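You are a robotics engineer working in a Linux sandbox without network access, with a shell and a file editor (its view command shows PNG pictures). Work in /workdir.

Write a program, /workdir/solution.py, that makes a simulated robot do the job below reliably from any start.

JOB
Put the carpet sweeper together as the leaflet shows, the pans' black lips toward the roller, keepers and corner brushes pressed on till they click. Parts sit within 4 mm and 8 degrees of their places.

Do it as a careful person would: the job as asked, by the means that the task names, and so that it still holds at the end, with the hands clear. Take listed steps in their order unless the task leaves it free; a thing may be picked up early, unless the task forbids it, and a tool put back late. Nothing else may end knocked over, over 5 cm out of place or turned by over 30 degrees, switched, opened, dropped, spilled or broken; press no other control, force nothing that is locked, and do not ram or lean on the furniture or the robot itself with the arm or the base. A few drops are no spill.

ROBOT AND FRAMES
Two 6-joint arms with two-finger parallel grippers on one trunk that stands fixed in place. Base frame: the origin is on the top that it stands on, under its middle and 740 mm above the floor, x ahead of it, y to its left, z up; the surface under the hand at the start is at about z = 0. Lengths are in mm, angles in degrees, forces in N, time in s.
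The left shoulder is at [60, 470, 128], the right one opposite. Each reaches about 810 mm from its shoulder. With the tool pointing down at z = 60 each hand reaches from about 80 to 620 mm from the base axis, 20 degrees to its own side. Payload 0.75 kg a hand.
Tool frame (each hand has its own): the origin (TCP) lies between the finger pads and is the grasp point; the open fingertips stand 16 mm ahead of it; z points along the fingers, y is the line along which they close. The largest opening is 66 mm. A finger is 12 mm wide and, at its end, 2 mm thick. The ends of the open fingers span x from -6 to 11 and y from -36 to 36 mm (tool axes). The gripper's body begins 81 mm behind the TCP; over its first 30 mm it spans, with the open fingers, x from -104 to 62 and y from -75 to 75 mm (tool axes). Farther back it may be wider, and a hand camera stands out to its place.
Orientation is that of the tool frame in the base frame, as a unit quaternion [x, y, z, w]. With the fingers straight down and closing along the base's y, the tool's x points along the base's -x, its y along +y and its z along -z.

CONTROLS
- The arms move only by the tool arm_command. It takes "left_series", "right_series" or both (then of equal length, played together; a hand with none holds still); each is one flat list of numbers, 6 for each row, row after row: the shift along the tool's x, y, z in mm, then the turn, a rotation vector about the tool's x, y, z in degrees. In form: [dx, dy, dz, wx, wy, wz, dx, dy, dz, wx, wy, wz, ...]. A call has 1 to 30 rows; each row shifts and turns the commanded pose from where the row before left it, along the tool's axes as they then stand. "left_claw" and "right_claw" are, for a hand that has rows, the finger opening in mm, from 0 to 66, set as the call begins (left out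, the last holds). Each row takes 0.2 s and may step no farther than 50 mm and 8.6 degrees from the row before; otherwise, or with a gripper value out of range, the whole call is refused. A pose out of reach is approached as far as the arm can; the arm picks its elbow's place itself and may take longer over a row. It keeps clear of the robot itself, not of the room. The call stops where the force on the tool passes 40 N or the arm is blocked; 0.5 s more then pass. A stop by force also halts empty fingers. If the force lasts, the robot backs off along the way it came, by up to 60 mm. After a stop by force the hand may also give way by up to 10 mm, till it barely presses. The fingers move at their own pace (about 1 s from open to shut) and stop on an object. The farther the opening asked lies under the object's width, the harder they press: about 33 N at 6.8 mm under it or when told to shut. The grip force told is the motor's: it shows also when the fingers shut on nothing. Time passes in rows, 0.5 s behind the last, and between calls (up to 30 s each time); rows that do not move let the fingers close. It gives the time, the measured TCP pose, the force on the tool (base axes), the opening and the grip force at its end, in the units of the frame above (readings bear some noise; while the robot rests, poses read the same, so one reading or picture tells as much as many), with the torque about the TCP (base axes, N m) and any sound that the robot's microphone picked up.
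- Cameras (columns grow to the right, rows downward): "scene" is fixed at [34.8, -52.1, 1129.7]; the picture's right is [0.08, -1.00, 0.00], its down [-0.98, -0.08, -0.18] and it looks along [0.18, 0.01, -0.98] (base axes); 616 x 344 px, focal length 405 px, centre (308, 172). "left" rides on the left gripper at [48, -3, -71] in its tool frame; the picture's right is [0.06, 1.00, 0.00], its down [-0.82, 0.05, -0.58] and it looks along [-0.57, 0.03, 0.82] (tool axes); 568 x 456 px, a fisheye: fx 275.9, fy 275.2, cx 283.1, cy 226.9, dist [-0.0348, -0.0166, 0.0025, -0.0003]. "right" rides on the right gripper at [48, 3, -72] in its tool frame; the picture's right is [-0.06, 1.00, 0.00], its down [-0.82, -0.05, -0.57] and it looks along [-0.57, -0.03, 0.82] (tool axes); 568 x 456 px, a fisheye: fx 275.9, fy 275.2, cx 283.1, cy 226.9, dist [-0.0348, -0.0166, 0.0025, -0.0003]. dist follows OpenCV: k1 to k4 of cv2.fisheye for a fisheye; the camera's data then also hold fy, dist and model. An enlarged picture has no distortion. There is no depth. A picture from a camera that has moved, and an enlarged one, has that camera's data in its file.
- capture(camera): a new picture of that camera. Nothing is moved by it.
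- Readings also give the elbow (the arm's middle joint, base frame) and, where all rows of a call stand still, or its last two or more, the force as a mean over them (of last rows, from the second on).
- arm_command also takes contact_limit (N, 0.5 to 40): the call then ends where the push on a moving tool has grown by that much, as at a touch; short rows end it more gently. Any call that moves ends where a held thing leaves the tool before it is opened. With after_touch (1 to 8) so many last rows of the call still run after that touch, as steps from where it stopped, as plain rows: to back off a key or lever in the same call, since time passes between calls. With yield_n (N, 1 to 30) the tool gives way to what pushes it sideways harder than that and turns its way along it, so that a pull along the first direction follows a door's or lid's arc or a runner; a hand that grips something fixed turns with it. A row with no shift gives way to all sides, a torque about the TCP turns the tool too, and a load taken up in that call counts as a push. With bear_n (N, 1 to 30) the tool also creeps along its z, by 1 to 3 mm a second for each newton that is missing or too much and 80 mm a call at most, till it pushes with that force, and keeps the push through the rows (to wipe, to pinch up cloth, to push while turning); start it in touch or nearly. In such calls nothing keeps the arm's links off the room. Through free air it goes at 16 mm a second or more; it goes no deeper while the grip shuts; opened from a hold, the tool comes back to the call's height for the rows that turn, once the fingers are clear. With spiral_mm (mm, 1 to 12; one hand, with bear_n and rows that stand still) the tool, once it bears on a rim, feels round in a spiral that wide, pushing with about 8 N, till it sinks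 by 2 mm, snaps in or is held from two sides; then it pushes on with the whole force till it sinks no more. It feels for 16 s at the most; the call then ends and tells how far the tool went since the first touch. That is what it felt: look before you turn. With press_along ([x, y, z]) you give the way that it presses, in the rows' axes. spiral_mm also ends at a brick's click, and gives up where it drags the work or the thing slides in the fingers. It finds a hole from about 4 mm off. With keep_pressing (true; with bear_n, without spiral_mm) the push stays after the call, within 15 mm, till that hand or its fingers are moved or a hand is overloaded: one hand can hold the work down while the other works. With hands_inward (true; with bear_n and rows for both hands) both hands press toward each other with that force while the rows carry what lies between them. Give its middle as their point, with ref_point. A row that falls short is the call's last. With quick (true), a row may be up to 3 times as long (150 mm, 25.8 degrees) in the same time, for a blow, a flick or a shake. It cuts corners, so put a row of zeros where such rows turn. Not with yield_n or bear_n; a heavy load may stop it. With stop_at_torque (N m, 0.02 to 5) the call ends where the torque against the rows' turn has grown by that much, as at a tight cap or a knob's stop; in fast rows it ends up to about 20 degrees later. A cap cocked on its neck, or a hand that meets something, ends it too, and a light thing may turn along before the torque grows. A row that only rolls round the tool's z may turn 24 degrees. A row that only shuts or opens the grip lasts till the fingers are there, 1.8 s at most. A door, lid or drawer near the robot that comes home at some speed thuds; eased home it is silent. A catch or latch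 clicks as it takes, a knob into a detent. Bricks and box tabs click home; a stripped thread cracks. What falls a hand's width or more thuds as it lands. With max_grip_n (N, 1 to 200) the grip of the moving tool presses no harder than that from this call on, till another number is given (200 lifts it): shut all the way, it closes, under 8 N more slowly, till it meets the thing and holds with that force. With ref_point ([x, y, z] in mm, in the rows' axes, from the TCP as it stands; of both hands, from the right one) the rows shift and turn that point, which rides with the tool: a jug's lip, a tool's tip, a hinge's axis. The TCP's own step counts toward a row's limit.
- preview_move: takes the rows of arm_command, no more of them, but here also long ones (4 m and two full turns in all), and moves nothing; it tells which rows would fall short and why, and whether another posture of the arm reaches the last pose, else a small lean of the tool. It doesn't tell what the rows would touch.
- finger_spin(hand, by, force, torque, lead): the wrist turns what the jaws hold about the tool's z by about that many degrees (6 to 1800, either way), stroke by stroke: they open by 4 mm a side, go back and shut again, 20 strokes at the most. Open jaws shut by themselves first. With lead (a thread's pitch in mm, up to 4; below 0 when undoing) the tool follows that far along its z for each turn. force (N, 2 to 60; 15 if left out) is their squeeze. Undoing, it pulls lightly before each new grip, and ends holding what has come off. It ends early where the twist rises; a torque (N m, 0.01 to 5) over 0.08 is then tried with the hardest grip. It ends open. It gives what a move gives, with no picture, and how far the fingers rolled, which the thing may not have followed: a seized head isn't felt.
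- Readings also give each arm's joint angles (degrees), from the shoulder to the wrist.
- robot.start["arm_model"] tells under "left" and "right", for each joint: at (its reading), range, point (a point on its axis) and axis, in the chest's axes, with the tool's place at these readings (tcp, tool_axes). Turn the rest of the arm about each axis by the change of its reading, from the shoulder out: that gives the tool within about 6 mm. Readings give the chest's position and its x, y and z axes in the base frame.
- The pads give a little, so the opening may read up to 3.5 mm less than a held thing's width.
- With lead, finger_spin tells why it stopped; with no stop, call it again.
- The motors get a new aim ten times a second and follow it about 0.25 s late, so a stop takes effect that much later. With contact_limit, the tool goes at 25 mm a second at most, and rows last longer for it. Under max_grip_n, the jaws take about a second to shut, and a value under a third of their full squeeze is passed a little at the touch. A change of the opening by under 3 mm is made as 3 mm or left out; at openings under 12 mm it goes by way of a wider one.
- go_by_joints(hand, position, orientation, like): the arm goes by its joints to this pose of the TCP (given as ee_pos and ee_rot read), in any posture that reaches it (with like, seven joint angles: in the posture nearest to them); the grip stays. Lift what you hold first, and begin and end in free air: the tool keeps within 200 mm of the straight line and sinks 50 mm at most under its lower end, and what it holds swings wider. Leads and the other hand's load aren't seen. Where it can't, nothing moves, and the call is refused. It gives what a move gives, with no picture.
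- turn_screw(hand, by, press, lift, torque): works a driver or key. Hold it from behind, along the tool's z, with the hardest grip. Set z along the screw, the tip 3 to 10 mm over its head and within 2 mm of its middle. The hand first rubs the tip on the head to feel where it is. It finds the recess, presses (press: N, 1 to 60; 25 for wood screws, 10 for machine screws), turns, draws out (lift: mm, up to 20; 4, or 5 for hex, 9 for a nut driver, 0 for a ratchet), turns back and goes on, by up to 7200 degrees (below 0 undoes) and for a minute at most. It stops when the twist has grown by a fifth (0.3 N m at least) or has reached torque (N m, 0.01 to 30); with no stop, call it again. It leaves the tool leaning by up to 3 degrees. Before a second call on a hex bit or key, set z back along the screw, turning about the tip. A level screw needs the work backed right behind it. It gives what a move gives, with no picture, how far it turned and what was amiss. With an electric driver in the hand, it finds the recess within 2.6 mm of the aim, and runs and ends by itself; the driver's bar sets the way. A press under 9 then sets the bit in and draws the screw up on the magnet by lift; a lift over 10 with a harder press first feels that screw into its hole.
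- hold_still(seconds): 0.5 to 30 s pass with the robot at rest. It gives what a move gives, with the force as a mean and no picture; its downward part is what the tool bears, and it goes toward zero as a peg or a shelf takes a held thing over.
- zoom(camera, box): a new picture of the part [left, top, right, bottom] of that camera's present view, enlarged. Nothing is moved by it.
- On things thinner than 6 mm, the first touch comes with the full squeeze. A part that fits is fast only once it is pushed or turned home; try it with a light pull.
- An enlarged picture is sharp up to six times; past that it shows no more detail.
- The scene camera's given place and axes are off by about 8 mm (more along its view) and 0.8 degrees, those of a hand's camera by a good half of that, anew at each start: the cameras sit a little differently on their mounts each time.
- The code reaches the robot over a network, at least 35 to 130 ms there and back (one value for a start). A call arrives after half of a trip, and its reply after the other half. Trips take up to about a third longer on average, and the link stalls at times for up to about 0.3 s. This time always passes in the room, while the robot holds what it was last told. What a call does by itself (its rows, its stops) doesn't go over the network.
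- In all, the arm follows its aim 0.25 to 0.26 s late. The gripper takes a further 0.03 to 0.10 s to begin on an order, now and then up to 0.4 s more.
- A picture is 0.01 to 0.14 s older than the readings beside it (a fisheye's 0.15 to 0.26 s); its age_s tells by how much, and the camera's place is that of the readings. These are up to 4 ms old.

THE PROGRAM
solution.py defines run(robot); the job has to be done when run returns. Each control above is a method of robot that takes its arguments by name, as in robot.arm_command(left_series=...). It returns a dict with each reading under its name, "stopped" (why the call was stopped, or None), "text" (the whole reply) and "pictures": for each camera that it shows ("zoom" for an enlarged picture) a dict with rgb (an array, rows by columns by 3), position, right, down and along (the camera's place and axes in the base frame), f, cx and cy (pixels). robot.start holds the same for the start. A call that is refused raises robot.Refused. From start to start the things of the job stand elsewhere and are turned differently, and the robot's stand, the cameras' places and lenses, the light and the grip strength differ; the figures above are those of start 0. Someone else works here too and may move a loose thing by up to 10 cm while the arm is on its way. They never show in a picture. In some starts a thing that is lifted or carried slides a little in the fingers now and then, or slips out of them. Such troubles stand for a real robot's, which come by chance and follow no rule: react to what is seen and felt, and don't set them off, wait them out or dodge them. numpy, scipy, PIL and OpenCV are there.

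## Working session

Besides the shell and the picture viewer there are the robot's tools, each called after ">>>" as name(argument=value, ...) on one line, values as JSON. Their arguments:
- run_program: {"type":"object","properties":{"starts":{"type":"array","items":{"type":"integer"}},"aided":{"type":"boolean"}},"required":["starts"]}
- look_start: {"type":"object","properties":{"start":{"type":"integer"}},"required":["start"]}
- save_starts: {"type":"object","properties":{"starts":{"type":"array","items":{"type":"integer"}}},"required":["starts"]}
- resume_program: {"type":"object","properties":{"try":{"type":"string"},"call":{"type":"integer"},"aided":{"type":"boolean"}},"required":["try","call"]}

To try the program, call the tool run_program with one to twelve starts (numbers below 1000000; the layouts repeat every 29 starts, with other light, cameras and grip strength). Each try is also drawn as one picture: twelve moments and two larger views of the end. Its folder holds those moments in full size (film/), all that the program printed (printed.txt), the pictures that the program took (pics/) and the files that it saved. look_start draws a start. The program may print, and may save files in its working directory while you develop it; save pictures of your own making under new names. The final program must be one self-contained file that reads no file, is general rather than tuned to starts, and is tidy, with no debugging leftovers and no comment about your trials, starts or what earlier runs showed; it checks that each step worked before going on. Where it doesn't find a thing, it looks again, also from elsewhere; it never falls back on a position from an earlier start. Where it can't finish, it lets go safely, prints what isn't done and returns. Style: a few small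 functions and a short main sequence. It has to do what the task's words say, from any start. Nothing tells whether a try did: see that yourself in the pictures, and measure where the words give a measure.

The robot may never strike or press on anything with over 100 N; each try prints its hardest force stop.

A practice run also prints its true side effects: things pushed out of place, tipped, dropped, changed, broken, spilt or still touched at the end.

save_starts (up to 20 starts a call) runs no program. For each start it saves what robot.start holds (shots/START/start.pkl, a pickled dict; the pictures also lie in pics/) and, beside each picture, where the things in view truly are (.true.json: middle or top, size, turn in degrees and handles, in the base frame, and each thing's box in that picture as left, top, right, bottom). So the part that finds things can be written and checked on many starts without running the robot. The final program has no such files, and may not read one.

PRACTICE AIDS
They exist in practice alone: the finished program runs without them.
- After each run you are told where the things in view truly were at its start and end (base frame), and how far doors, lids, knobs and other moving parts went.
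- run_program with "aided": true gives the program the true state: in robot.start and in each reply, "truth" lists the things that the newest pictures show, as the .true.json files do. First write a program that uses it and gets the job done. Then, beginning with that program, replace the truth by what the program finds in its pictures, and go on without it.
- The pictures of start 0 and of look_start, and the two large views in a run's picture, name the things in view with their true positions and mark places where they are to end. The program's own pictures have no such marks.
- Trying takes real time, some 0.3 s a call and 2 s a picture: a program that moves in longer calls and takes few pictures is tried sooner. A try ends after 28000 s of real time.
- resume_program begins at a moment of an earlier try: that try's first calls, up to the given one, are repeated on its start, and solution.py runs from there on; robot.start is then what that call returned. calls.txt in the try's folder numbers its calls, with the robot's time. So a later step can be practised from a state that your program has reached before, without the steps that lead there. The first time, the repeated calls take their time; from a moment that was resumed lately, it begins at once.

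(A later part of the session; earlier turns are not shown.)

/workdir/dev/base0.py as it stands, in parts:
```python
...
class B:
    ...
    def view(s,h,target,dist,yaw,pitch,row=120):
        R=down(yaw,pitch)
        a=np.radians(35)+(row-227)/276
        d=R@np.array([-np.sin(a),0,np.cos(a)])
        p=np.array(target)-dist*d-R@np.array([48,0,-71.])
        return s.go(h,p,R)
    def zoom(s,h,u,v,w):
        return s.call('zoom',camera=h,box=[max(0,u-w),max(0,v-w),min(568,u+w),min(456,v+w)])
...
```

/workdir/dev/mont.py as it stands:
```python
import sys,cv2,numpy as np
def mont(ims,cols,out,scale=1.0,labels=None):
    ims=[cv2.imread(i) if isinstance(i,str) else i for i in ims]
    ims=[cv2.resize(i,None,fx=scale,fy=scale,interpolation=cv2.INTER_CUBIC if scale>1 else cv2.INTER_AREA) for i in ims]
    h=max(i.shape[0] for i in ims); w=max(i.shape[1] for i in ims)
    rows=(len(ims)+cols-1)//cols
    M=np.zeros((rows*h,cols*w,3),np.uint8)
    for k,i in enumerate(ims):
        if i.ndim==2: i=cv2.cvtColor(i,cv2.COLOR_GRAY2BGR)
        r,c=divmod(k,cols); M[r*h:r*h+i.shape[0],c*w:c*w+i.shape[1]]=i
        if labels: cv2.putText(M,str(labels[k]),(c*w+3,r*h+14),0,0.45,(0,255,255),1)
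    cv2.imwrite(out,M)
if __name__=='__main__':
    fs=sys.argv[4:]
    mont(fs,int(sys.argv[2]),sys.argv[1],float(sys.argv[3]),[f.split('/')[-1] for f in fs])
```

View /workdir/out/a.png

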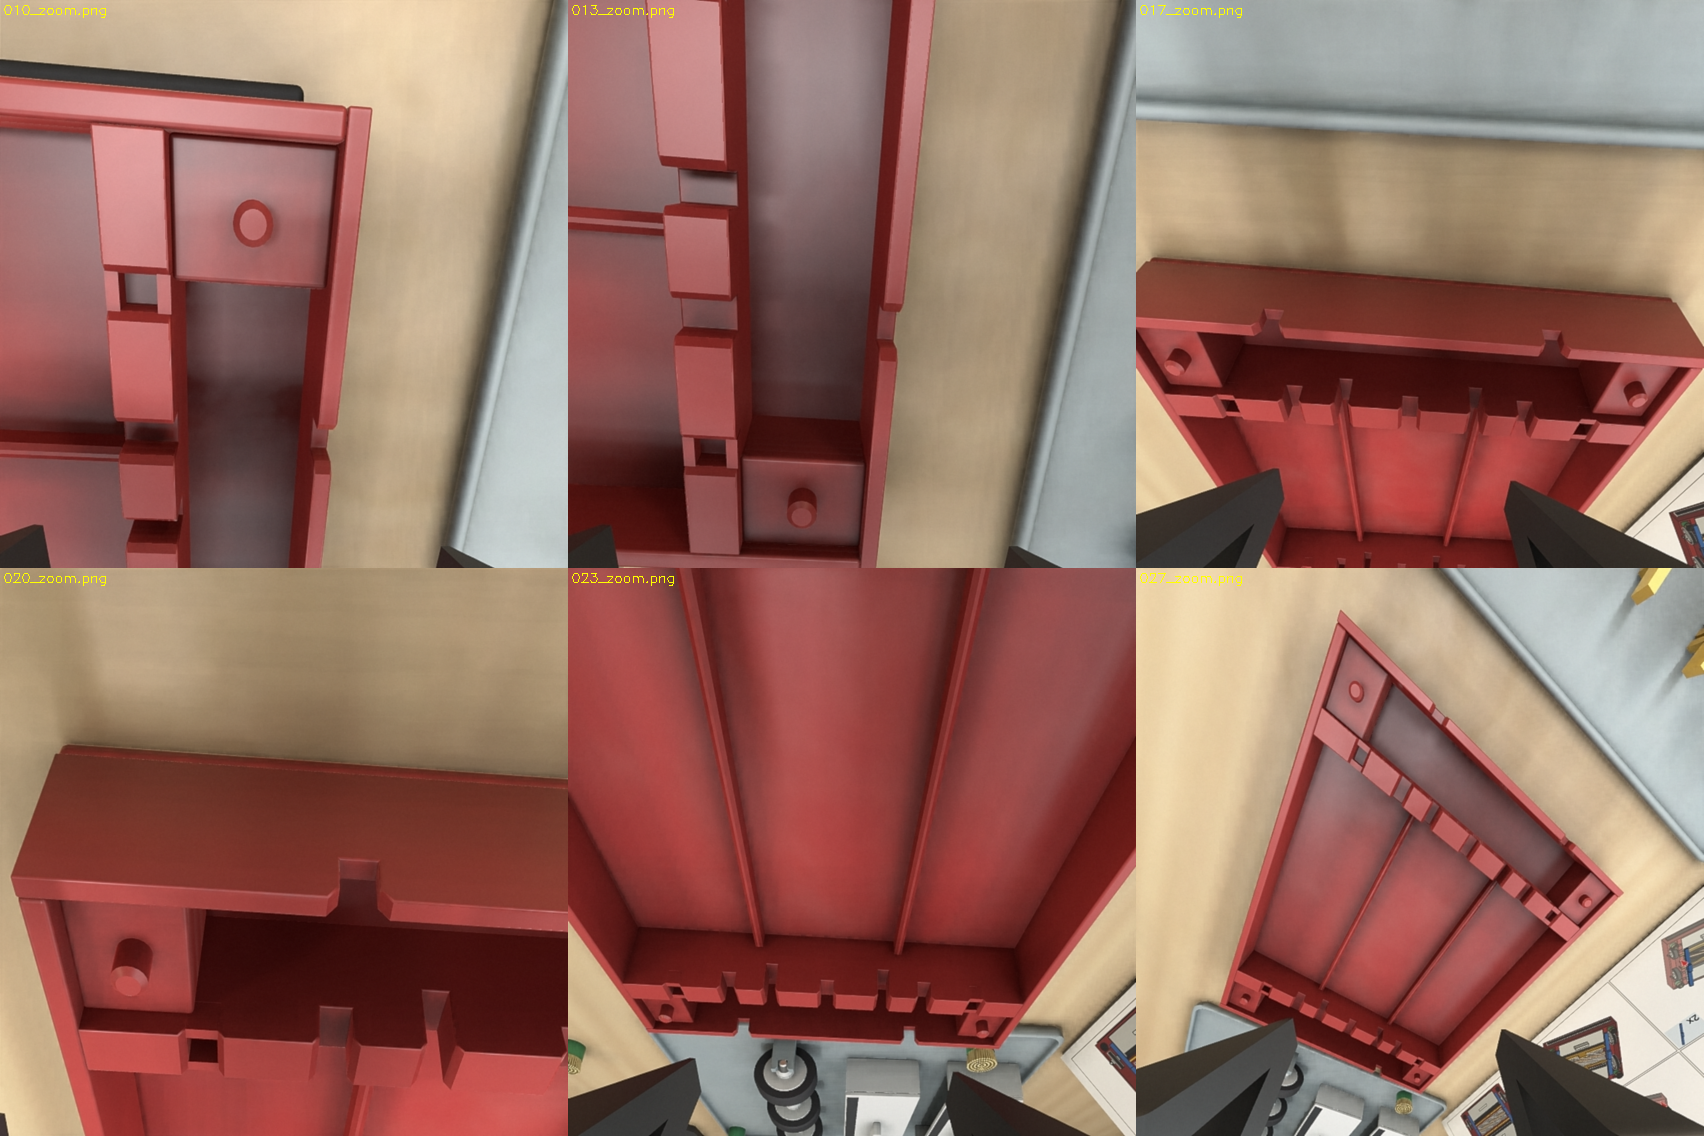

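View /workdir/out/b.png

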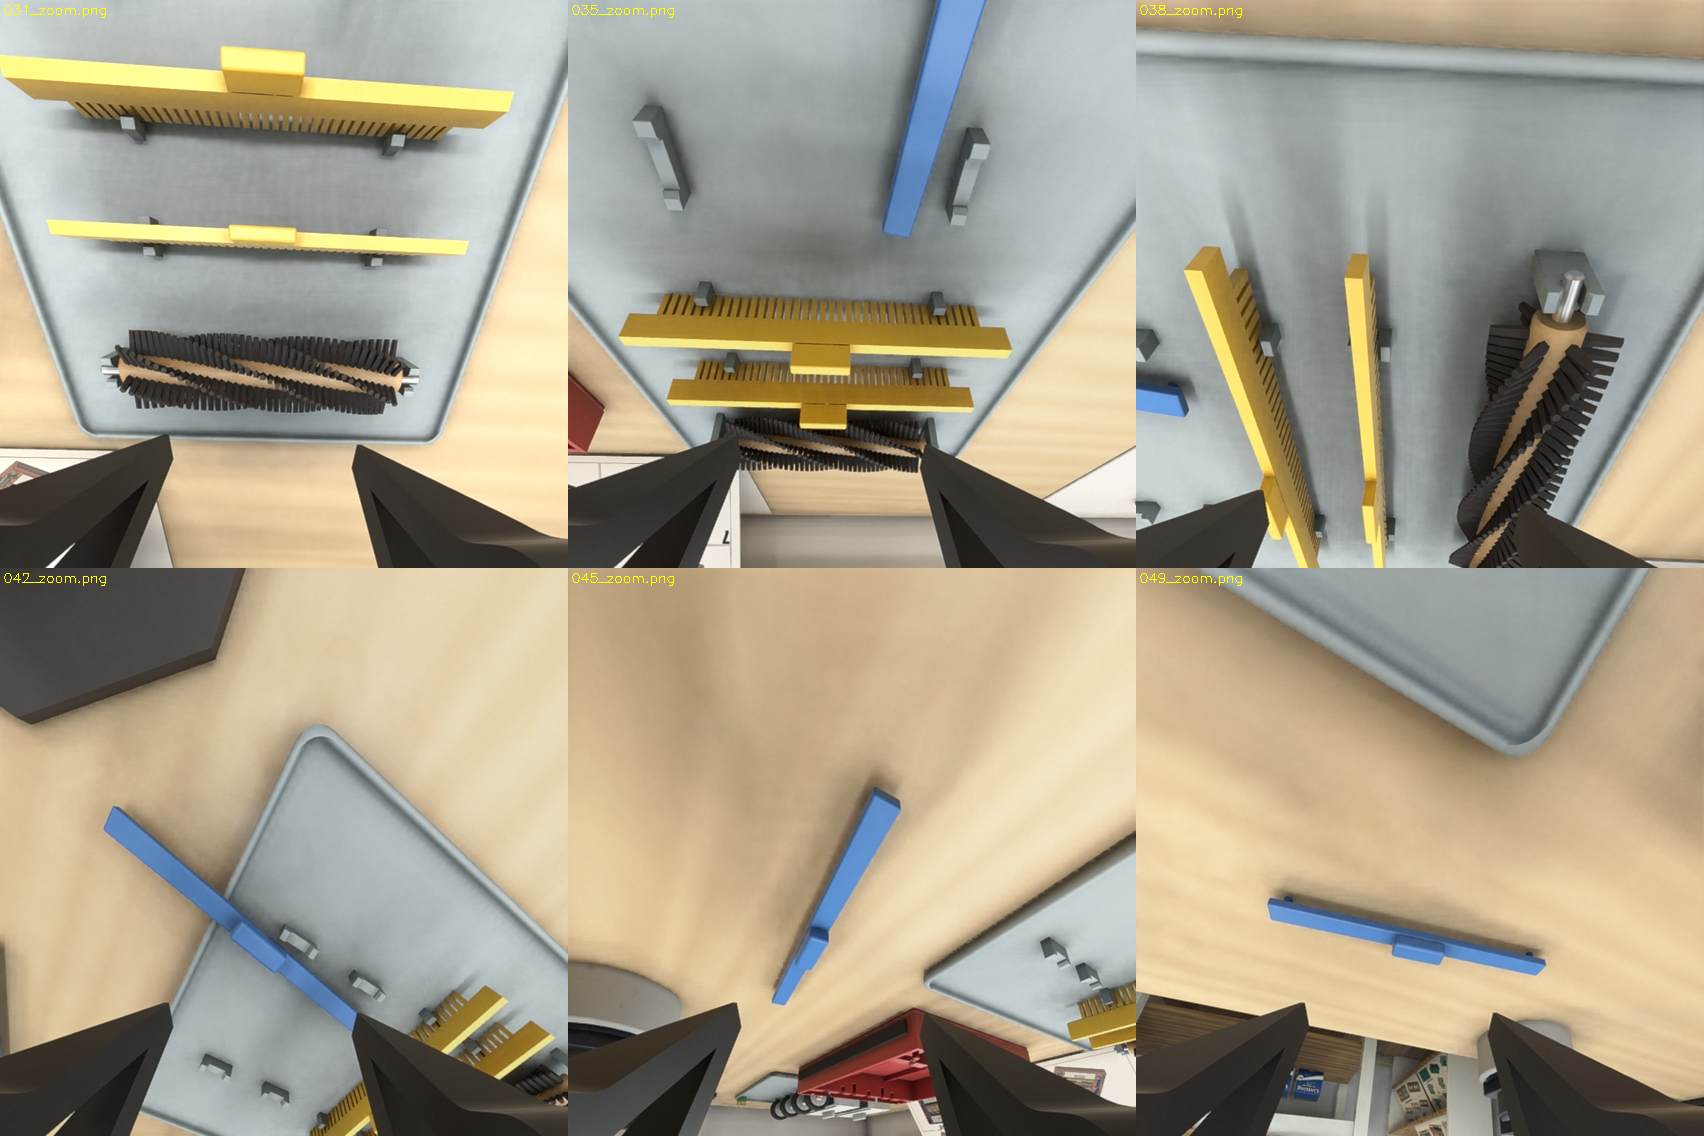

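View /workdir/out/c.png

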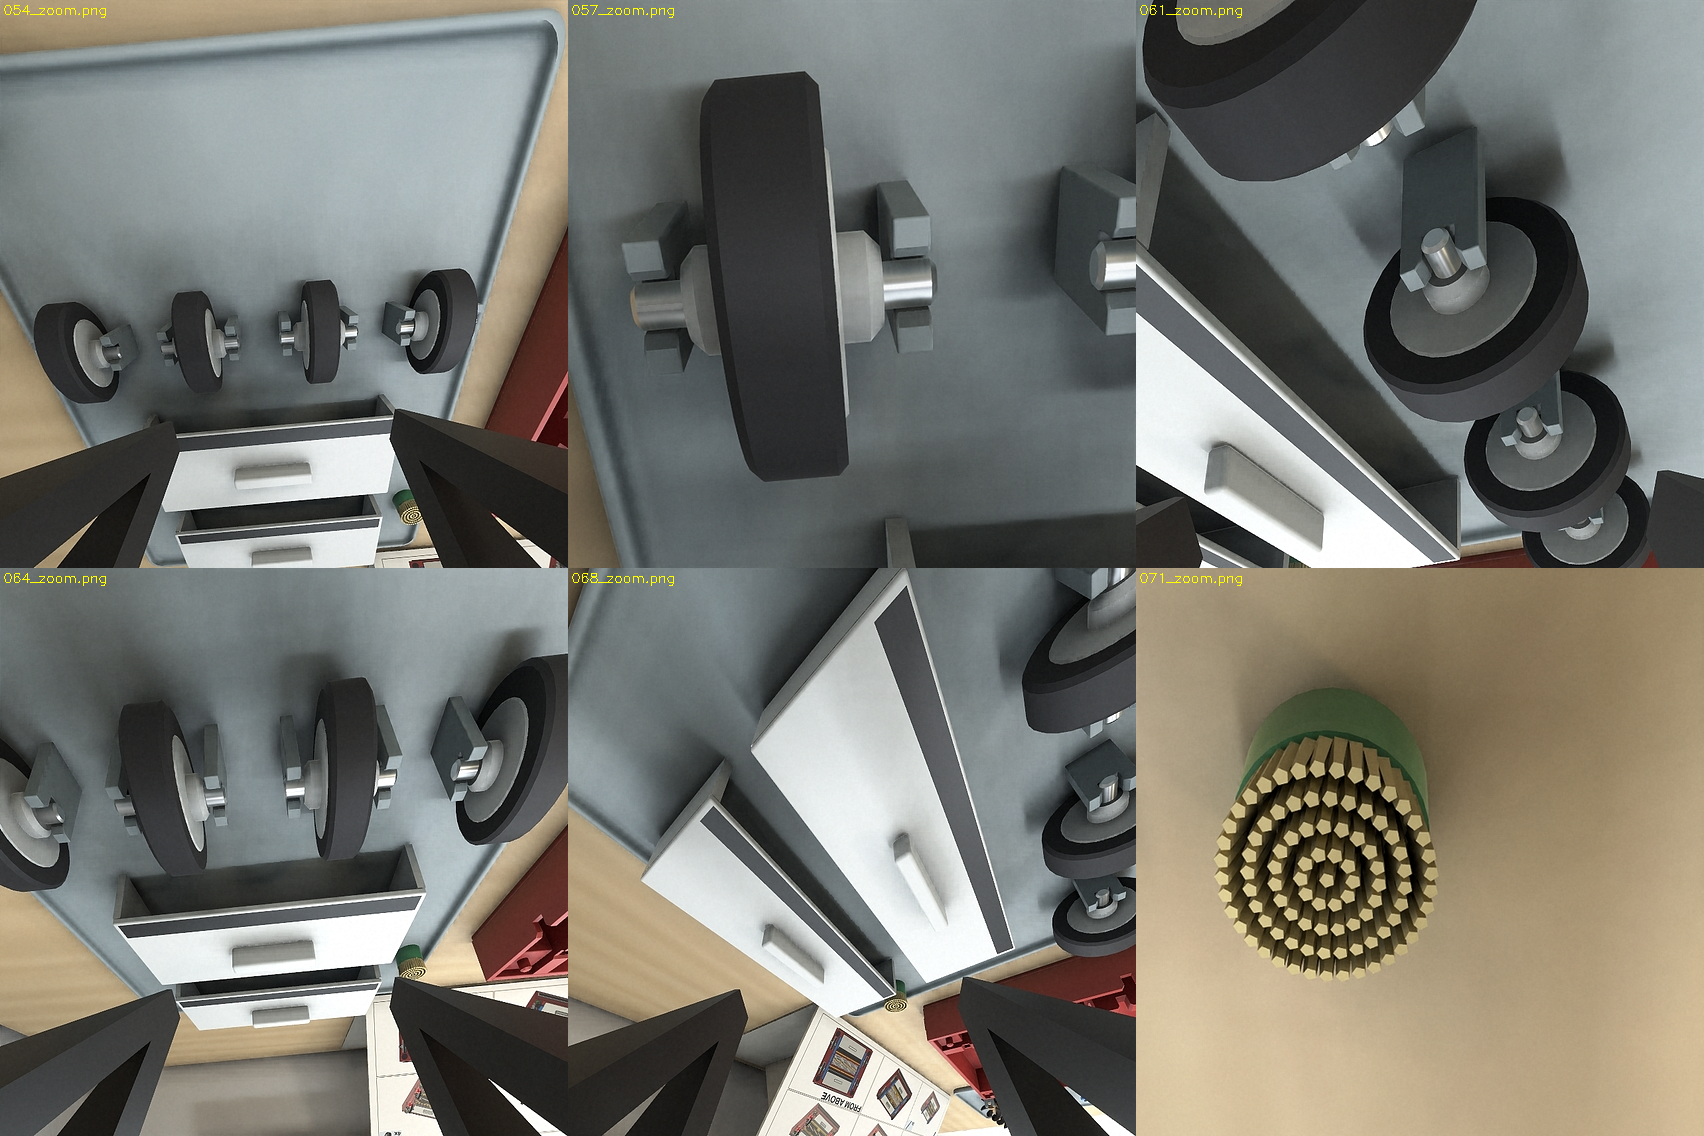

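```bash
cd /workdir
cat > dev/kin0.py <<'E'
import pickle,numpy as np
from scipy.spatial.transform import Rotation as Rot
np.set_printoptions(precision=2,suppress=True,linewidth=200)
log=pickle.load(open('runs/007_start0/log.pkl','rb'))
st=log[0][2]
J=[0,1,3,4,5,6]
def fk(m,q):
    R=np.eye(3);t=np.zeros(3)
    for j,a in zip(J,q):
        ax=np.array(m['axis'][j]);ax/=np.linalg.norm(ax);p=np.array(m['point'][j])
        Rj=Rot.from_rotvec(ax*np.radians(a-m['at'][j])).as_matrix()
        t=t+R@(p-Rj@p);R=R@Rj
    return R@m['tcp']+t+[0,0,128],R@np.array(m['tool_axes']).T
def ik(m,p,R,q):
    q=np.array(q,float)
    for i in range(20):
        def e(q):
            p1,R1=fk(m,q);return np.r_[p1-p,100*Rot.from_matrix(R1@R.T).as_rotvec()]
        e0=e(q);Jm=np.array([(e(q+1e-3*d)-e0)/1e-3 for d in np.eye(6)]).T
        q-=np.linalg.solve(Jm,e0)
    return q
if __name__=='__main__':
  for h in ['left','right']:
    m=st['arm_model'][h]
    print(h,'zero pose',fk(m,[0]*6))
    prev=np.array(m['at'])[J]
    for l in log[1:]:
        if l[0]!='arm_command' or h+'_series' not in l[1]: continue
        r=l[2];q=np.array(r[h+'_joint angles'])[J]
        p,R=fk(m,q);pm=np.array(r[h+'_ee_pos']);Rm=Rot.from_quat(r[h+'_ee_rot']).as_matrix()
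        qc=ik(m,*l[3][h],q); qm=ik(m,pm,Rm,q)
        print('fkerr',p-pm,'q',q.round(0),'dq',np.sign(qc-prev).astype(int),'qc-qm',qc-qm);prev=qc
E
python3 dev/kin0.py
```

```text
left zero pose (array([119.46, 469.98, 927.71]), array([[ 1.,  0., -0.],
       [-0.,  1.,  0.],
       [ 0., -0.,  1.]]))
fkerr [-0.13  0.35 -0.16] q [39. -2. 98. -0. 84. 39.] dq [ 1  1 -1  1 -1  1] qc-qm [-0.22  0.14 -0.64  0.62 -0.   -0.05]
fkerr [ 0.22 -0.04  0.37] q [54. 20. 77. -1. 83. 54.] dq [ 1  1 -1  1 -1  1] qc-qm [-0.13 -0.03 -0.56  0.71 -0.18  0.  ]
fkerr [-0.17 -0.19 -0.14] q [54. 22. 81. -1. 78. 54.] dq [ 1  1  1  1 -1 -1] qc-qm [-0.09 -0.13  0.46  0.72 -0.52  0.1 ]
fkerr [ 0.   -0.38  0.24] q [54. 27. 67. -1. 87. 53.] dq [-1  1 -1 -1  1 -1] qc-qm [-0.48 -0.13 -0.61  0.78 -0.11 -0.41]
fkerr [-0.14 -0.13 -0.47] q [57. 22. 86. -1. 74. 57.] dq [ 1 -1  1  1 -1  1] qc-qm [ 0.08 -1.53  0.52  0.78 -0.55 -0.03]
fkerr [-0.45 -0.4  -0.18] q [45. 38. 57. -1. 86. 45.] dq [-1  1 -1 -1  1 -1] qc-qm [-0.14 -0.21 -0.17  0.73 -0.52 -0.43]
fkerr [ 0.1  -0.19  0.07] q [ 44.  12.  99.  21.  55. -56.] dq [-1 -1  1  1 -1 -1] qc-qm [-0.39 -1.22  0.27  1.28  0.03 -0.77]
fkerr [0.12 0.23 0.21] q [ 52.   5. 111.  20.  47. -50.] dq [ 1 -1  1 -1 -1  1] qc-qm [ 0.01 -1.15  0.16  1.01  0.02 -0.11]
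fkerr [-0.17 -0.18 -0.01] q [ 52.  24.  78.  24.  53. -49.] dq [ 1  1 -1  1  1  1] qc-qm [ 0.03 -0.03 -0.89  1.54  0.24 -0.17]
fkerr [ 0.49 -0.3  -0.1 ] q [59. 25. 55. -1. 90. -1.] dq [ 1  1 -1 -1  1  1] qc-qm [-0.1   0.3  -1.69  0.74  0.92  0.1 ]
fkerr [-0.15  0.25  0.14] q [40. -1. 97. -1. 84. 39.] dq [-1 -1  1 -1 -1  1] qc-qm [-0.43 -1.19  0.53  0.8   0.    0.06]
fkerr [-0.15 -0.23 -0.36] q [23. 19. 82. -1. 79. 23.] dq [-1  1 -1 -1 -1 -1] qc-qm [-0.29  0.07 -0.07  0.6  -0.36 -0.41]
fkerr [ 0.27  0.26 -0.1 ] q [ 44. -15. 132. -30.  44.  62.] dq [ 1 -1  1 -1 -1  1] qc-qm [ 0.64 -0.71  0.28  0.09  0.35  0.53]
fkerr [ 0.04  0.02 -0.15] q [  6.   5. 109.  22.  66. -93.] dq [-1  1 -1  1  1 -1] qc-qm [-0.35  0.34 -0.43  0.22  0.16 -0.56]
fkerr [ 0.07 -0.15  0.  ] q [ 37. -21. 134.  -1.  66. -22.] dq [ 1 -1  1 -1  1  1] qc-qm [ 0.11 -0.4   0.18  0.67  0.49 -0.06]
fkerr [ 0.18  0.36 -0.46] q [105. -32. 151. -38.  43.  69.] dq [ 1 -1  1 -1 -1  1] qc-qm [ 0.34 -0.15 -0.3   0.38 -0.27  0.18]
fkerr [0.02 0.16 0.16] q [  53.   -2.  121.   29.   73. -118.] dq [-1  1 -1  1  1 -1] qc-qm [-0.24  0.18 -0.81  0.8   0.85 -0.82]
fkerr [-0.19 -0.07 -0.15] q [ 51. -26. 122.  -1.  85. -40.] dq [-1 -1  1 -1  1  1] qc-qm [-0.46 -0.25 -0.95  0.62  0.45 -0.03]
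right zero pose (array([ 119.51, -469.97,  927.73]), array([[ 1., -0., -0.],
       [ 0.,  1.,  0.],
       [ 0., -0.,  1.]]))
fkerr [-0.1   0.16  0.1 ] q [ 32.  -8. 116.  -0.  71.  32.] dq [ 1  1  1  1 -1  1] qc-qm [ 0.22  0.27  0.47  0.21 -0.19  0.27]
fkerr [0.15 0.34 0.08] q [ 14.  -9. 127.  -0.  62.  14.] dq [-1 -1  1 -1 -1 -1] qc-qm [-0.5  -0.69  0.47  0.34  0.02 -0.66]
fkerr [-0.4   0.32 -0.15] q [ -4. -22. 143.  42.  56. -98.] dq [-1 -1  1  1 -1 -1] qc-qm [-0.36  0.21  0.49  0.11  0.25 -0.37]
fkerr [ 0.02 -0.09  0.16] q [ 48. -22. 138. -37.  45.  70.] dq [ 1  1 -1 -1 -1  1] qc-qm [ 0.29  0.36 -1.    0.49  0.49 -0.31]
fkerr [-0.05  0.22  0.05] q [  9.  -7. 118.  23.  55. -62.] dq [-1  1 -1  1  1 -1] qc-qm [-0.35  0.45 -0.81  0.42  0.24 -0.64]
fkerr [-0.16 -0.04  0.36] q [ 74. -16. 141.   3.  47. -18.] dq [ 1 -1  1 -1 -1  1] qc-qm [ 0.36  0.07 -0.74  0.9  -0.08 -0.19]
fkerr [-0.    0.03  0.05] q [  32.  -23.  151.   47.   59. -116.] dq [-1 -1  1  1  1 -1] qc-qm [-0.29  0.12  0.57  0.78  0.64 -0.64]
```

```bash
cd /workdir; cat > dev/rect0.py <<'E'
import cv2,numpy as np,json
# hand-picked corners in 027_zoom (run 007), PnP, then rectify
def K(f):
    j=json.load(open(f)); return np.array([[j['f'],0,j['cx']-.5],[0,j['f'],j['cy']-.5],[0,0,1]]),j
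Km,j=K('runs/004_start0/pics/002_zoom.json'); im=cv2.imread('runs/004_start0/pics/002_zoom.png')
R=np.array([j['right'],j['down'],j['along']]); C=np.array(j['position'])
px=np.array([[215,51],[554,80],[533,365],[181,330]])/1.2-.4
d=np.c_[px,np.ones(4)]@np.linalg.inv(Km).T@R
P=C+d*((47-C[2])/d[:,2:]); print(P, np.linalg.norm(P-np.roll(P,1,0),axis=1))
s=4
dst=np.array([[-130,-110],[130,-110],[130,110],[-130,110]])*s+[140*s,120*s]
H=cv2.getPerspectiveTransform(px.astype('f'),dst.astype('f'))
o=cv2.warpPerspective(im,H,(280*s,240*s),flags=cv2.INTER_CUBIC)
for v in range(-130,131,10):
    cv2.line(o,((v+140)*s,0),((v+140)*s,12),(255,255,255)); cv2.putText(o,str(v),((v+140)*s-10,24),0,.33,(0,0,0))
for v in range(-110,111,10):
    cv2.line(o,(0,(v+120)*s),(10,(v+120)*s),(255,255,255)); cv2.putText(o,str(v),(12,(v+120)*s+3),0,.33,(0,0,0))
cv2.imwrite('out/a.png',o)
E
python3 dev/rect0.py
```

```text
[[ 449.99363386  106.51905176   47.        ]
 [ 447.6742747  -148.81463514   47.        ]
 [ 230.21062671 -146.65055872   47.        ]
 [ 235.32612662  109.62209709   47.        ]] [214.68993352 255.3442208  217.47441555 256.32370638]
```

View /workdir/out/a.png

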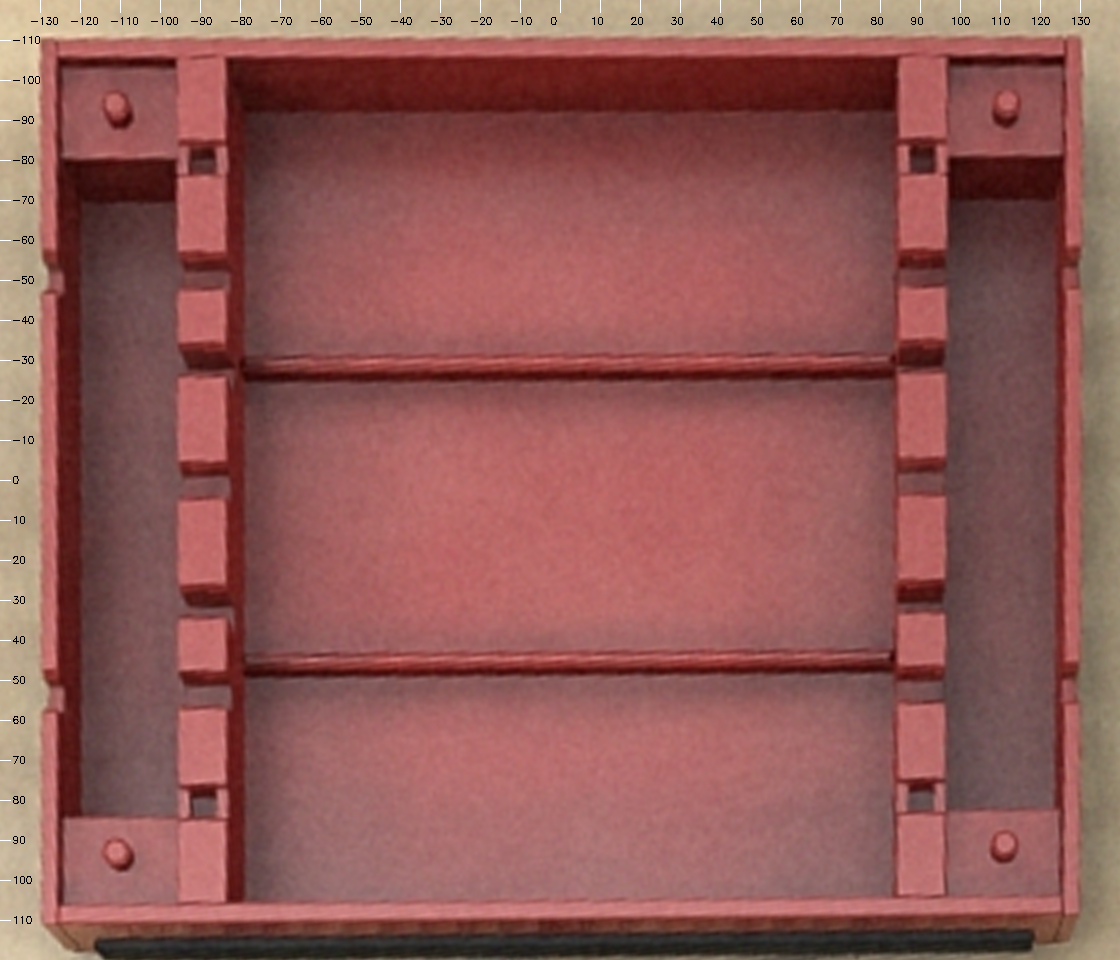

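```bash
cd /workdir; cat > dev/p1_geom.py <<'E'
import itertools

import cv2
import numpy as np
from scipy import ndimage
from scipy.spatial import ConvexHull
from scipy.spatial.transform import Rotation

RNG = np.random.default_rng(0)
UP = np.array([0.0, 0.0, 1.0])


# ---------------------------------------------------------------- poses (4 x 4; mm, degrees)

def frame(p=(0, 0, 0), R=None):
    T = np.eye(4)
    T[:3, 3] = p
    if R is not None:
        T[:3, :3] = R
    return T


def turn(x=0.0, y=0.0, z=0.0):
    return frame(R=Rotation.from_rotvec([x, y, z], degrees=True).as_matrix())


def shift(x=0.0, y=0.0, z=0.0):
    return frame((x, y, z))


def step(v):
    """The pose change made of a shift and a rotation vector."""
    return shift(*v[:3]) @ turn(*v[3:])


def unstep(T):
    return np.r_[T[:3, 3], Rotation.from_matrix(T[:3, :3]).as_rotvec(degrees=True)]


def inv(T):
    return frame(-T[:3, :3].T @ T[:3, 3], T[:3, :3].T)


def apply(T, points):
    return np.asarray(points, float) @ T[:3, :3].T + T[:3, 3]


def norm(v):
    return np.linalg.norm(v, axis=-1)


def unit(v):
    return v / np.maximum(norm(v), 1e-9)[..., None]


def heading(v):
    return np.degrees(np.arctan2(v[1], v[0]))


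def wrap(angle, period=360.0):
    return (angle + period / 2) % period - period / 2


# ---------------------------------------------------------------- shapes made of convex solids

def box(xs, ys, zs):
    return np.array(list(itertools.product(xs, ys, zs)), float)


def rod(axis, profile, sides=24):
    """A solid of revolution; the profile lists (place along the axis, radius)."""
    angles = np.arange(sides) * 2 * np.pi / sides
    points = [(r * np.cos(a), r * np.sin(a), h) for h, r in profile for a in angles]
    return np.roll(points, axis + 1, axis=1)


def mirrored(*solids):
    """Each solid in all four quadrants (once where it is symmetric itself)."""
    found = {}
    for points, sx, sy in itertools.product(solids, (1, -1), (1, -1)):
        copy = points * [sx, sy, 1]
        found[frozenset(map(tuple, copy.round(3)))] = copy
    return list(found.values())


class Shape:
    """Solids by colour, with points along their edges to be matched in pictures."""

    def __init__(self, spacing=3.0, **solids):
        planes, edges, self.solids = [], [], []
        for colour, group in solids.items():
            for points in group:
                hull = ConvexHull(points)
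                planes.append(np.unique(hull.equations.round(5), axis=0))
                edges += [(*e, colour) for e in self.edges_of(hull, spacing)]
                self.solids.append(points)
        self.planes = np.vstack(planes)
        self.first = np.cumsum([0] + [len(p) for p in planes[:-1]])
        p, t, a, b, colour = map(np.array, zip(*edges))
        inward_a, inward_b = unit(a * (a * b).sum(1)[:, None] - b), unit(b * (a * b).sum(1)[:, None] - a)
        free = ~self.contains(p + 0.1 * a + 0.3 * inward_a) & ~self.contains(p + 0.1 * b + 0.3 * inward_b)
        self.p, self.t, self.a, self.b, self.colour = p[free], t[free], a[free], b[free], colour[free]
        self.sharp = (self.a * self.b).sum(1) < 0.9

    @staticmethod
    def edges_of(hull, spacing):
        for i, j in zip(np.repeat(np.arange(len(hull.simplices)), 3), hull.neighbors.ravel()):
            a, b = hull.equations[i, :3], hull.equations[j, :3]
            if i < j and a @ b < 0.9999:
                p, q = hull.points[np.intersect1d(hull.simplices[i], hull.simplices[j])]
                n = max(1, int(norm(q - p) / spacing))
                for f in (np.arange(n) + 0.5) / n:
                    yield p + f * (q - p), unit(q - p), a, b

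    def distance(self, points):
        """Roughly how far points lie outside the shape (below 0 inside)."""
        height = points @ self.planes[:, :3].T + self.planes[:, 3]
        return np.maximum.reduceat(height, self.first, axis=1).min(1)

    def contains(self, points):
        return self.distance(points) < 0

    def hides(self, points, eye, margin=0.0):
        """Whether the shape stands between the eye and each of the points."""
        h0 = (points + 0.6 * unit(eye - points)) @ self.planes[:, :3].T + self.planes[:, 3] - margin
        h1 = self.planes[:, :3] @ eye + self.planes[:, 3] - margin
        slope = h1 - h0
        slope[np.abs(slope) < 1e-9] = 1e-9
        cross = -h0 / slope
        enter = np.maximum.reduceat(np.where(slope < 0, cross, 0), self.first, axis=1)
        leave = np.minimum.reduceat(np.where(slope > 0, cross, 1), self.first, axis=1)
        return (np.maximum(enter, 0) < np.minimum(leave, 1)).any(1)
E
cat > dev/viz.py <<'E'
import cv2,numpy as np,pickle,json,os
from mont import mont
np.set_printoptions(precision=2,suppress=True,linewidth=200)
def loadpic(f):
    j=json.load(open(f.replace('.png','.json'))); j['rgb']=cv2.imread(f)[...,::-1].copy(); return j
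def canvas(view,s=2):
    return cv2.resize(view.rgb[...,::-1],None,fx=s,fy=s,interpolation=cv2.INTER_CUBIC)
def dots(im,px,s=2,col=(0,255,0),r=1):
    for i,(u,v) in enumerate(px):
        if abs(u)<5000 and abs(v)<5000:
            c=col if isinstance(col,tuple) else tuple(int(x) for x in col[i])
            cv2.circle(im,(int(((u+.5)*s-.5)*16),int(((v+.5)*s-.5)*16)),int(r*16),c,-1,cv2.LINE_AA,4)
    return im
E
cat > dev/meas.py <<'E'
# dimension measuring by joint fit of model parameters and per-picture poses (gradient only)
import sys; sys.path.insert(0,'/workdir/dev')
from p1_geom import *
from viz import *
from scipy.optimize import least_squares
class V:
    def __init__(s,pic):
        s.rgb=pic['rgb']; s.f=np.array([pic['f'],pic.get('fy',pic['f'])]); s.c=np.array([pic['cx'],pic['cy']])-.5; s.dist=pic.get('dist')
        u,_,v=np.linalg.svd(np.array([pic['right'],pic['down'],pic['along']]).T); s.T=frame(pic['position'],u@v)
        s.img=cv2.GaussianBlur(np.sqrt(s.rgb.astype('f')/255+.02),(0,0),.8)
    def project(s,P):
        if s.dist is None: return P[:,:2]/np.maximum(P[:,2:],1)*s.f+s.c
        r=np.maximum(norm(P[:,:2]),1e-9);th=np.arctan2(r,P[:,2]);td=th*np.polyval([*s.dist[::-1],1],th**2)
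        return P[:,:2]*(td/r)[:,None]*s.f+s.c
def vis(sh,v,T):
    eye=inv(T)[:3,3]; d=unit(eye-sh.p); fa=(d*sh.a).sum(1); fb=(d*sh.b).sum(1)
    ok=np.where(sh.sharp,(fa>.05)|(fb>.05),fa*fb<0)
    px=v.project(apply(T,sh.p)); h,w=v.rgb.shape[:2]
    ok&=(px[:,0]>3)&(px[:,0]<w-3)&(px[:,1]>3)&(px[:,1]<h-3)
    i=np.flatnonzero(ok); return i[~sh.hides(sh.p[i],eye)]
def match(sh,v,T,R):
    i=vis(sh,v,T); px=v.project(apply(T,sh.p[i])); t=unit(v.project(apply(T,sh.p[i]+.1*sh.t[i]))-px); n=t[:,::-1]*[1,-1]
    o=np.arange(-R-1,R+1.01,.5); S=0
    for k in (-2,0,2):
        q=(px[:,None]+n[:,None]*o[:,None]+k*t[:,None]).astype('f'); S=S+cv2.remap(v.img,q[...,0],q[...,1],cv2.INTER_LINEAR,borderMode=cv2.BORDER_REPLICATE)/3
    g=norm(S[:,2:]-S[:,:-2]); o=o[1:-1]
    pk=(g[:,1:-1]>=g[:,2:])&(g[:,1:-1]>g[:,:-2]); sc=pk*np.sqrt(g[:,1:-1])*np.exp(-.5*(o[1:-1]/(R*.7))**2)
    k=sc.argmax(1)+1; r=np.arange(len(k)); a,b,c=g[r,k-1],g[r,k],g[r,k+1]
    off=o[k]+.25*(a-c)/np.minimum(a-2*b+c,-1e-9); ok=(sc.max(1)>0)&(b>.012)
    return i[ok],(px+n*off[:,None])[ok],n[ok],off[ok]
def fitpose(sh,v,T,Rs):
    for R in Rs:
        i,q,n,off=match(sh,v,T,R)
        r=least_squares(lambda d:np.r_[((v.project(apply(T@step(d),sh.p[i]))-q)*n).sum(1),d*.1],np.zeros(6),loss='cauchy',f_scale=max(.5,R/5)); T=T@step(r.x)
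    return T
def edgefit(make,par,free,views,Ts,Rs):
    for R in Rs:
        sh=make(par)
        verts=np.vstack(sh.solids)
        # derivative of edge points by parameters through their two planes
        dP=[]
        for k in free:
            s2=make({**par,k:par[k]+.013}); 
            from scipy.spatial import cKDTree
            d,j=cKDTree(np.c_[s2.p,s2.a+s2.b]).query(np.c_[sh.p,sh.a+sh.b]); e=s2.p[j]-sh.p; e-=sh.t*(e*sh.t).sum(1)[:,None]; e[norm(e)>.05]=0
            dP.append(e/.013)
        dP=np.array(dP); M=[match(sh,v,T,R) for v,T in zip(views,Ts)]; nf=len(free)
        def res(x):
            P=sh.p+np.tensordot(x[:nf],dP,1); out=[x[:nf]*.3,x[nf:]*.05]
            for k,(v,T,(i,q,n,off)) in enumerate(zip(views,Ts,M)):
                out.append(((v.project(apply(T@step(x[nf+6*k:nf+6*k+6]),P[i]))-q)*n).sum(1))
            return np.concatenate(out)
        r=least_squares(res,np.zeros(nf+6*len(views)),loss='cauchy',f_scale=max(.5,R/5),max_nfev=12)
        par={**par,**{k:par[k]+x for k,x in zip(free,r.x)}}; Ts=[T@step(r.x[nf+6*k:nf+6*k+6]) for k,T in enumerate(Ts)]
        print(R,np.median(abs(r.fun)).round(2),{k:round(float(par[k]),2) for k in free})
    return par,Ts
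def show(sh,v,T,s=1):
    return dots(canvas(v,s),v.project(apply(T,sh.p[vis(sh,v,T)])),s,r=.7)
def pnp(v,T,P,px):
    r=least_squares(lambda d:np.r_[(v.project(apply(T@step(d),P))-px).ravel(),d*.05],np.zeros(6)); return T@step(r.x)
E
cat > dev/m_h.py <<'E'
from meas import *
def tooth(x0,x1,ys,z0,z1,c0,c1,ch):
    return np.vstack([box((x0,x1),ys,(z0,z1-ch)),box((x0+c0,x1-c1),ys,(z1,))])
def make(p):
    g=type('',(),p); H=g.H; ry=(g.r0,g.r1); wy=(g.w0,130); c=g.c; Hr=g.Hr
    red=mirrored(box((-g.L,g.L),(-130,130),(2,g.fl)), box((g.e0,g.L),(-g.w0,g.w0),(g.fl,H)),
      box((-g.L,g.L),wy,(g.fl,g.zw)), tooth(-g.xw+g.hw,g.xw-g.hw,wy,g.zw,H,c,c,g.ch), tooth(g.xw+g.hw,g.L,wy,g.zw,H,c,0,g.ch),
      box((-g.e0,g.e0),ry,(g.fl,g.zc)), box((-g.xc+g.hc,g.xc-g.hc),ry,(g.zc,g.zr)), box((g.xc+g.hc,g.e0),ry,(g.zc,g.zw)),
      tooth(g.hr,g.xc-g.hc,ry,g.zr,Hr,c,c,g.ch), tooth(g.xc+g.hc,g.xw-g.hw,ry,g.zw,Hr,c,c,g.ch), tooth(g.xw+g.hw,g.xk-g.hk,ry,g.zw,Hr,c,g.ck,g.ch), tooth(g.xk+g.hk,g.e0,ry,g.zw,Hr,g.ck,0,g.ch),
      box((g.xk-g.hk,g.xk+g.hk),(g.r0,g.k0),(g.zw,g.zk)), box((g.xk-g.hk,g.xk+g.hk),(g.k1,g.r1),(g.zw,g.zk)),
      box((g.px,g.e0),(g.r1,g.w0),(g.fl,g.pz)), rod(2,[(g.pz,g.pr),(g.pt-g.pc,g.pr),(g.pt,g.pr2)],16)+[g.bx,g.by,0],
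      box((g.rx0,g.rx1),(-g.r0,g.r0),(g.fl,g.rz)))
    return Shape(2.01,red=red)
par=dict(H=47,Hr=47,L=110,e0=106,w0=126,r0=84,r1=96,fl=6,zw=37,xw=52,hw=3.6,c=2,ch=2.5,zc=30,xc=30,hc=3.2,zr=38,hr=3.6,xk=80,hk=3.2,ck=1.5,k0=86.8,k1=93.2,zk=45,px=82,pz=37,pr=3.3,pr2=2,pt=46,pc=2,bx=93,by=111,rx0=36,rx1=38,rz=10)
if __name__=='__main__':
    D='runs/007_start0/pics/'; names=['007_zoom','010_zoom','013_zoom','017_zoom','020_zoom','023_zoom','027_zoom']
    import glob; names=[f for f in sorted(glob.glob(D+'*zoom.png'))[:7]]
    views=[V(loadpic(f)) for f in names]; Hs=shift(347,-9,0)@turn(z=-1); Ts=[inv(v.T)@Hs for v in views]
    sh=make(par); print(len(sh.p))
    pts={1:([[-110,130,47],[-106,84,47],[-58,130,47],[-46,84,47]],[[371,108],[92,125],[337,425],[119,455]]),
     2:([[106,84,47],[106,96,47],[24.8,84,47],[46.4,130,47]],[[122,552],[170,554],[91,157],[337,305]]),
     3:([[110,130,47],[-57.6,130,47],[57.6,130,47],[-93,111,46],[93,111,46]],[[575,363],[116,331],[433,355],[38,367],[502,402]]),
     4:([[-110,130,47],[-57.6,130,47],[-106,84,47],[-35.2,84,47]],[[12,309],[326,337],[86,500],[418,516]]),
     5:([[-110,-130,47],[110,-130,47],[-106,-84,47],[106,-84,47]],[[82,464],[430,481],[54,419],[456,440]]),
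     6:([[-110,130,47],[110,130,47],[110,-130,47],[-110,-130,47]],[[204,42],[485,325],[289,523],[88,438]])}
    for k,(P,px) in pts.items(): Ts[k]=pnp(views[k],Ts[k],np.array(P,float),np.array(px,float)); print(unstep(views[k].T@Ts[k]))
    views=views[1:];Ts=Ts[1:]
    Ts=[fitpose(sh,v,T,[8,6,4]) for v,T in zip(views,Ts)]
    par,Ts=edgefit(make,par,[k for k in par if k not in('H','fl')],views,Ts,[8,6,5,4,3,2,2])
    pickle.dump((par,Ts),open('out/h.pkl','wb'))
    sh=make(par); mont([show(sh,v,T) for v,T in zip(views,Ts)],3,'out/a.png')
    for v,T in zip(views,Ts): print(unstep(v.T@T))
E
time python3 dev/m_h.py
```

```text
3176
[359.18 -12.93 -27.16   7.37   1.27  -0.07]
[356.82 -26.19  11.96  -9.26   4.29  -1.3 ]
[342.75 -30.01   6.41  -3.35  -0.54  -0.21]
[347.42 -20.65  -2.08   2.14  -2.33   1.14]
[339.37 -28.1    5.08   1.86  -0.2   -0.13]
[349.17 -31.59  -6.84  -0.28   0.59   0.14]
8 0.42 {'Hr': 46.96, 'L': 110.4, 'e0': 105.72, 'w0': 126.21, 'r0': 84.29, 'r1': 96.2, 'zw': 35.73, 'xw': 52.36, 'hw': 3.64, 'c': 1.38, 'ch': 2.78, 'zc': 28.38, 'xc': 30.28, 'hc': 2.98, 'zr': 37.64, 'hr': 3.66, 'xk': 80.5, 'hk': 3.32, 'ck': 1.34, 'k0': 86.75, 'k1': 93.67, 'zk': 45.08, 'px': 82.82, 'pz': 40.61, 'pr': 3.35, 'pr2': 2.21, 'pt': 47.27, 'pc': 5.51, 'bx': 93.15, 'by': 111.15, 'rx0': 38.22, 'rx1': 38.41, 'rz': 7.61}
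6 0.36 {'Hr': 46.91, 'L': 110.42, 'e0': 105.71, 'w0': 126.2, 'r0': 84.27, 'r1': 96.17, 'zw': 35.55, 'xw': 52.39, 'hw': 3.63, 'c': 1.38, 'ch': 2.73, 'zc': 28.19, 'xc': 30.2, 'hc': 3.01, 'zr': 37.69, 'hr': 3.59, 'xk': 80.55, 'hk': 3.36, 'ck': 1.3, 'k0': 86.76, 'k1': 93.66, 'zk': 45.03, 'px': 82.87, 'pz': 40.54, 'pr': 3.41, 'pr2': 2.36, 'pt': 47.78, 'pc': 4.16, 'bx': 93.12, 'by': 111.23, 'rx0': 38.56, 'rx1': 38.57, 'rz': 6.75}
5 0.34 {'Hr': 46.91, 'L': 110.37, 'e0': 105.66, 'w0': 126.18, 'r0': 84.25, 'r1': 96.15, 'zw': 35.5, 'xw': 52.34, 'hw': 3.62, 'c': 1.39, 'ch': 2.63, 'zc': 28.22, 'xc': 30.17, 'hc': 3.02, 'zr': 37.7, 'hr': 3.56, 'xk': 80.53, 'hk': 3.36, 'ck': 1.3, 'k0': 86.75, 'k1': 93.65, 'zk': 45.04, 'px': 82.82, 'pz': 40.53, 'pr': 3.46, 'pr2': 2.41, 'pt': 47.99, 'pc': 3.26, 'bx': 93.06, 'by': 111.23, 'rx0': 38.31, 'rx1': 38.76, 'rz': 6.94}
4 0.32 {'Hr': 46.93, 'L': 110.26, 'e0': 105.55, 'w0': 126.15, 'r0': 84.21, 'r1': 96.13, 'zw': 35.55, 'xw': 52.25, 'hw': 3.63, 'c': 1.38, 'ch': 2.58, 'zc': 28.3, 'xc': 30.11, 'hc': 3.04, 'zr': 37.66, 'hr': 3.54, 'xk': 80.44, 'hk': 3.31, 'ck': 1.36, 'k0': 86.72, 'k1': 93.62, 'zk': 45.06, 'px': 82.73, 'pz': 40.52, 'pr': 3.52, 'pr2': 2.4, 'pt': 48.1, 'pc': 1.54, 'bx': 92.9, 'by': 111.21, 'rx0': 38.47, 'rx1': 38.46, 'rz': 7.18}
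3 0.29 {'Hr': 46.99, 'L': 110.14, 'e0': 105.42, 'w0': 126.11, 'r0': 84.15, 'r1': 96.11, 'zw': 35.62, 'xw': 52.13, 'hw': 3.63, 'c': 1.38, 'ch': 2.52, 'zc': 28.52, 'xc': 30.04, 'hc': 3.04, 'zr': 37.72, 'hr': 3.55, 'xk': 80.34, 'hk': 3.28, 'ck': 1.38, 'k0': 86.71, 'k1': 93.6, 'zk': 45.13, 'px': 82.61, 'pz': 40.5, 'pr': 3.58, 'pr2': 2.39, 'pt': 48.05, 'pc': 1.8, 'bx': 92.81, 'by': 111.17, 'rx0': 39.53, 'rx1': 37.21, 'rz': 7.65}
2 0.26 {'Hr': 47.02, 'L': 109.96, 'e0': 105.25, 'w0': 126.07, 'r0': 84.15, 'r1': 96.09, 'zw': 35.8, 'xw': 52.05, 'hw': 3.62, 'c': 1.39, 'ch': 2.54, 'zc': 28.7, 'xc': 30.01, 'hc': 3.03, 'zr': 37.93, 'hr': 3.53, 'xk': 80.15, 'hk': 3.26, 'ck': 1.37, 'k0': 86.69, 'k1': 93.6, 'zk': 45.24, 'px': 82.49, 'pz': 40.52, 'pr': 3.6, 'pr2': 2.4, 'pt': 48.08, 'pc': 1.86, 'bx': 92.51, 'by': 111.12, 'rx0': 39.81, 'rx1': 36.54, 'rz': 6.74}
2 0.23 {'Hr': 47.05, 'L': 109.95, 'e0': 105.24, 'w0': 126.07, 'r0': 84.11, 'r1': 96.07, 'zw': 35.87, 'xw': 52.07, 'hw': 3.63, 'c': 1.37, 'ch': 2.65, 'zc': 28.78, 'xc': 30.03, 'hc': 3.03, 'zr': 37.98, 'hr': 3.54, 'xk': 80.13, 'hk': 3.26, 'ck': 1.35, 'k0': 86.67, 'k1': 93.59, 'zk': 45.3, 'px': 82.49, 'pz': 40.53, 'pr': 3.6, 'pr2': 2.39, 'pt': 48.08, 'pc': 2.16, 'bx': 92.44, 'by': 111.1, 'rx0': 39.8, 'rx1': 36.29, 'rz': 7.08}
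[360.21 -20.99  -5.2   -1.46  -1.16  -0.3 ]
[361.33 -22.78  -8.31  -0.97  -1.13  -0.3 ]
[342.86 -27.06  -1.49  -0.61  -0.44  -0.12]
[342.57 -27.99   0.84  -2.2   -0.27  -0.26]
[339.02 -28.68  -0.54  -0.92  -0.1   -0.18]
[348.34 -32.22  -4.8   -1.19  -0.51  -0.2 ]
real	1m0.539s
user	1m37.550s
sys	0m5.076s
```

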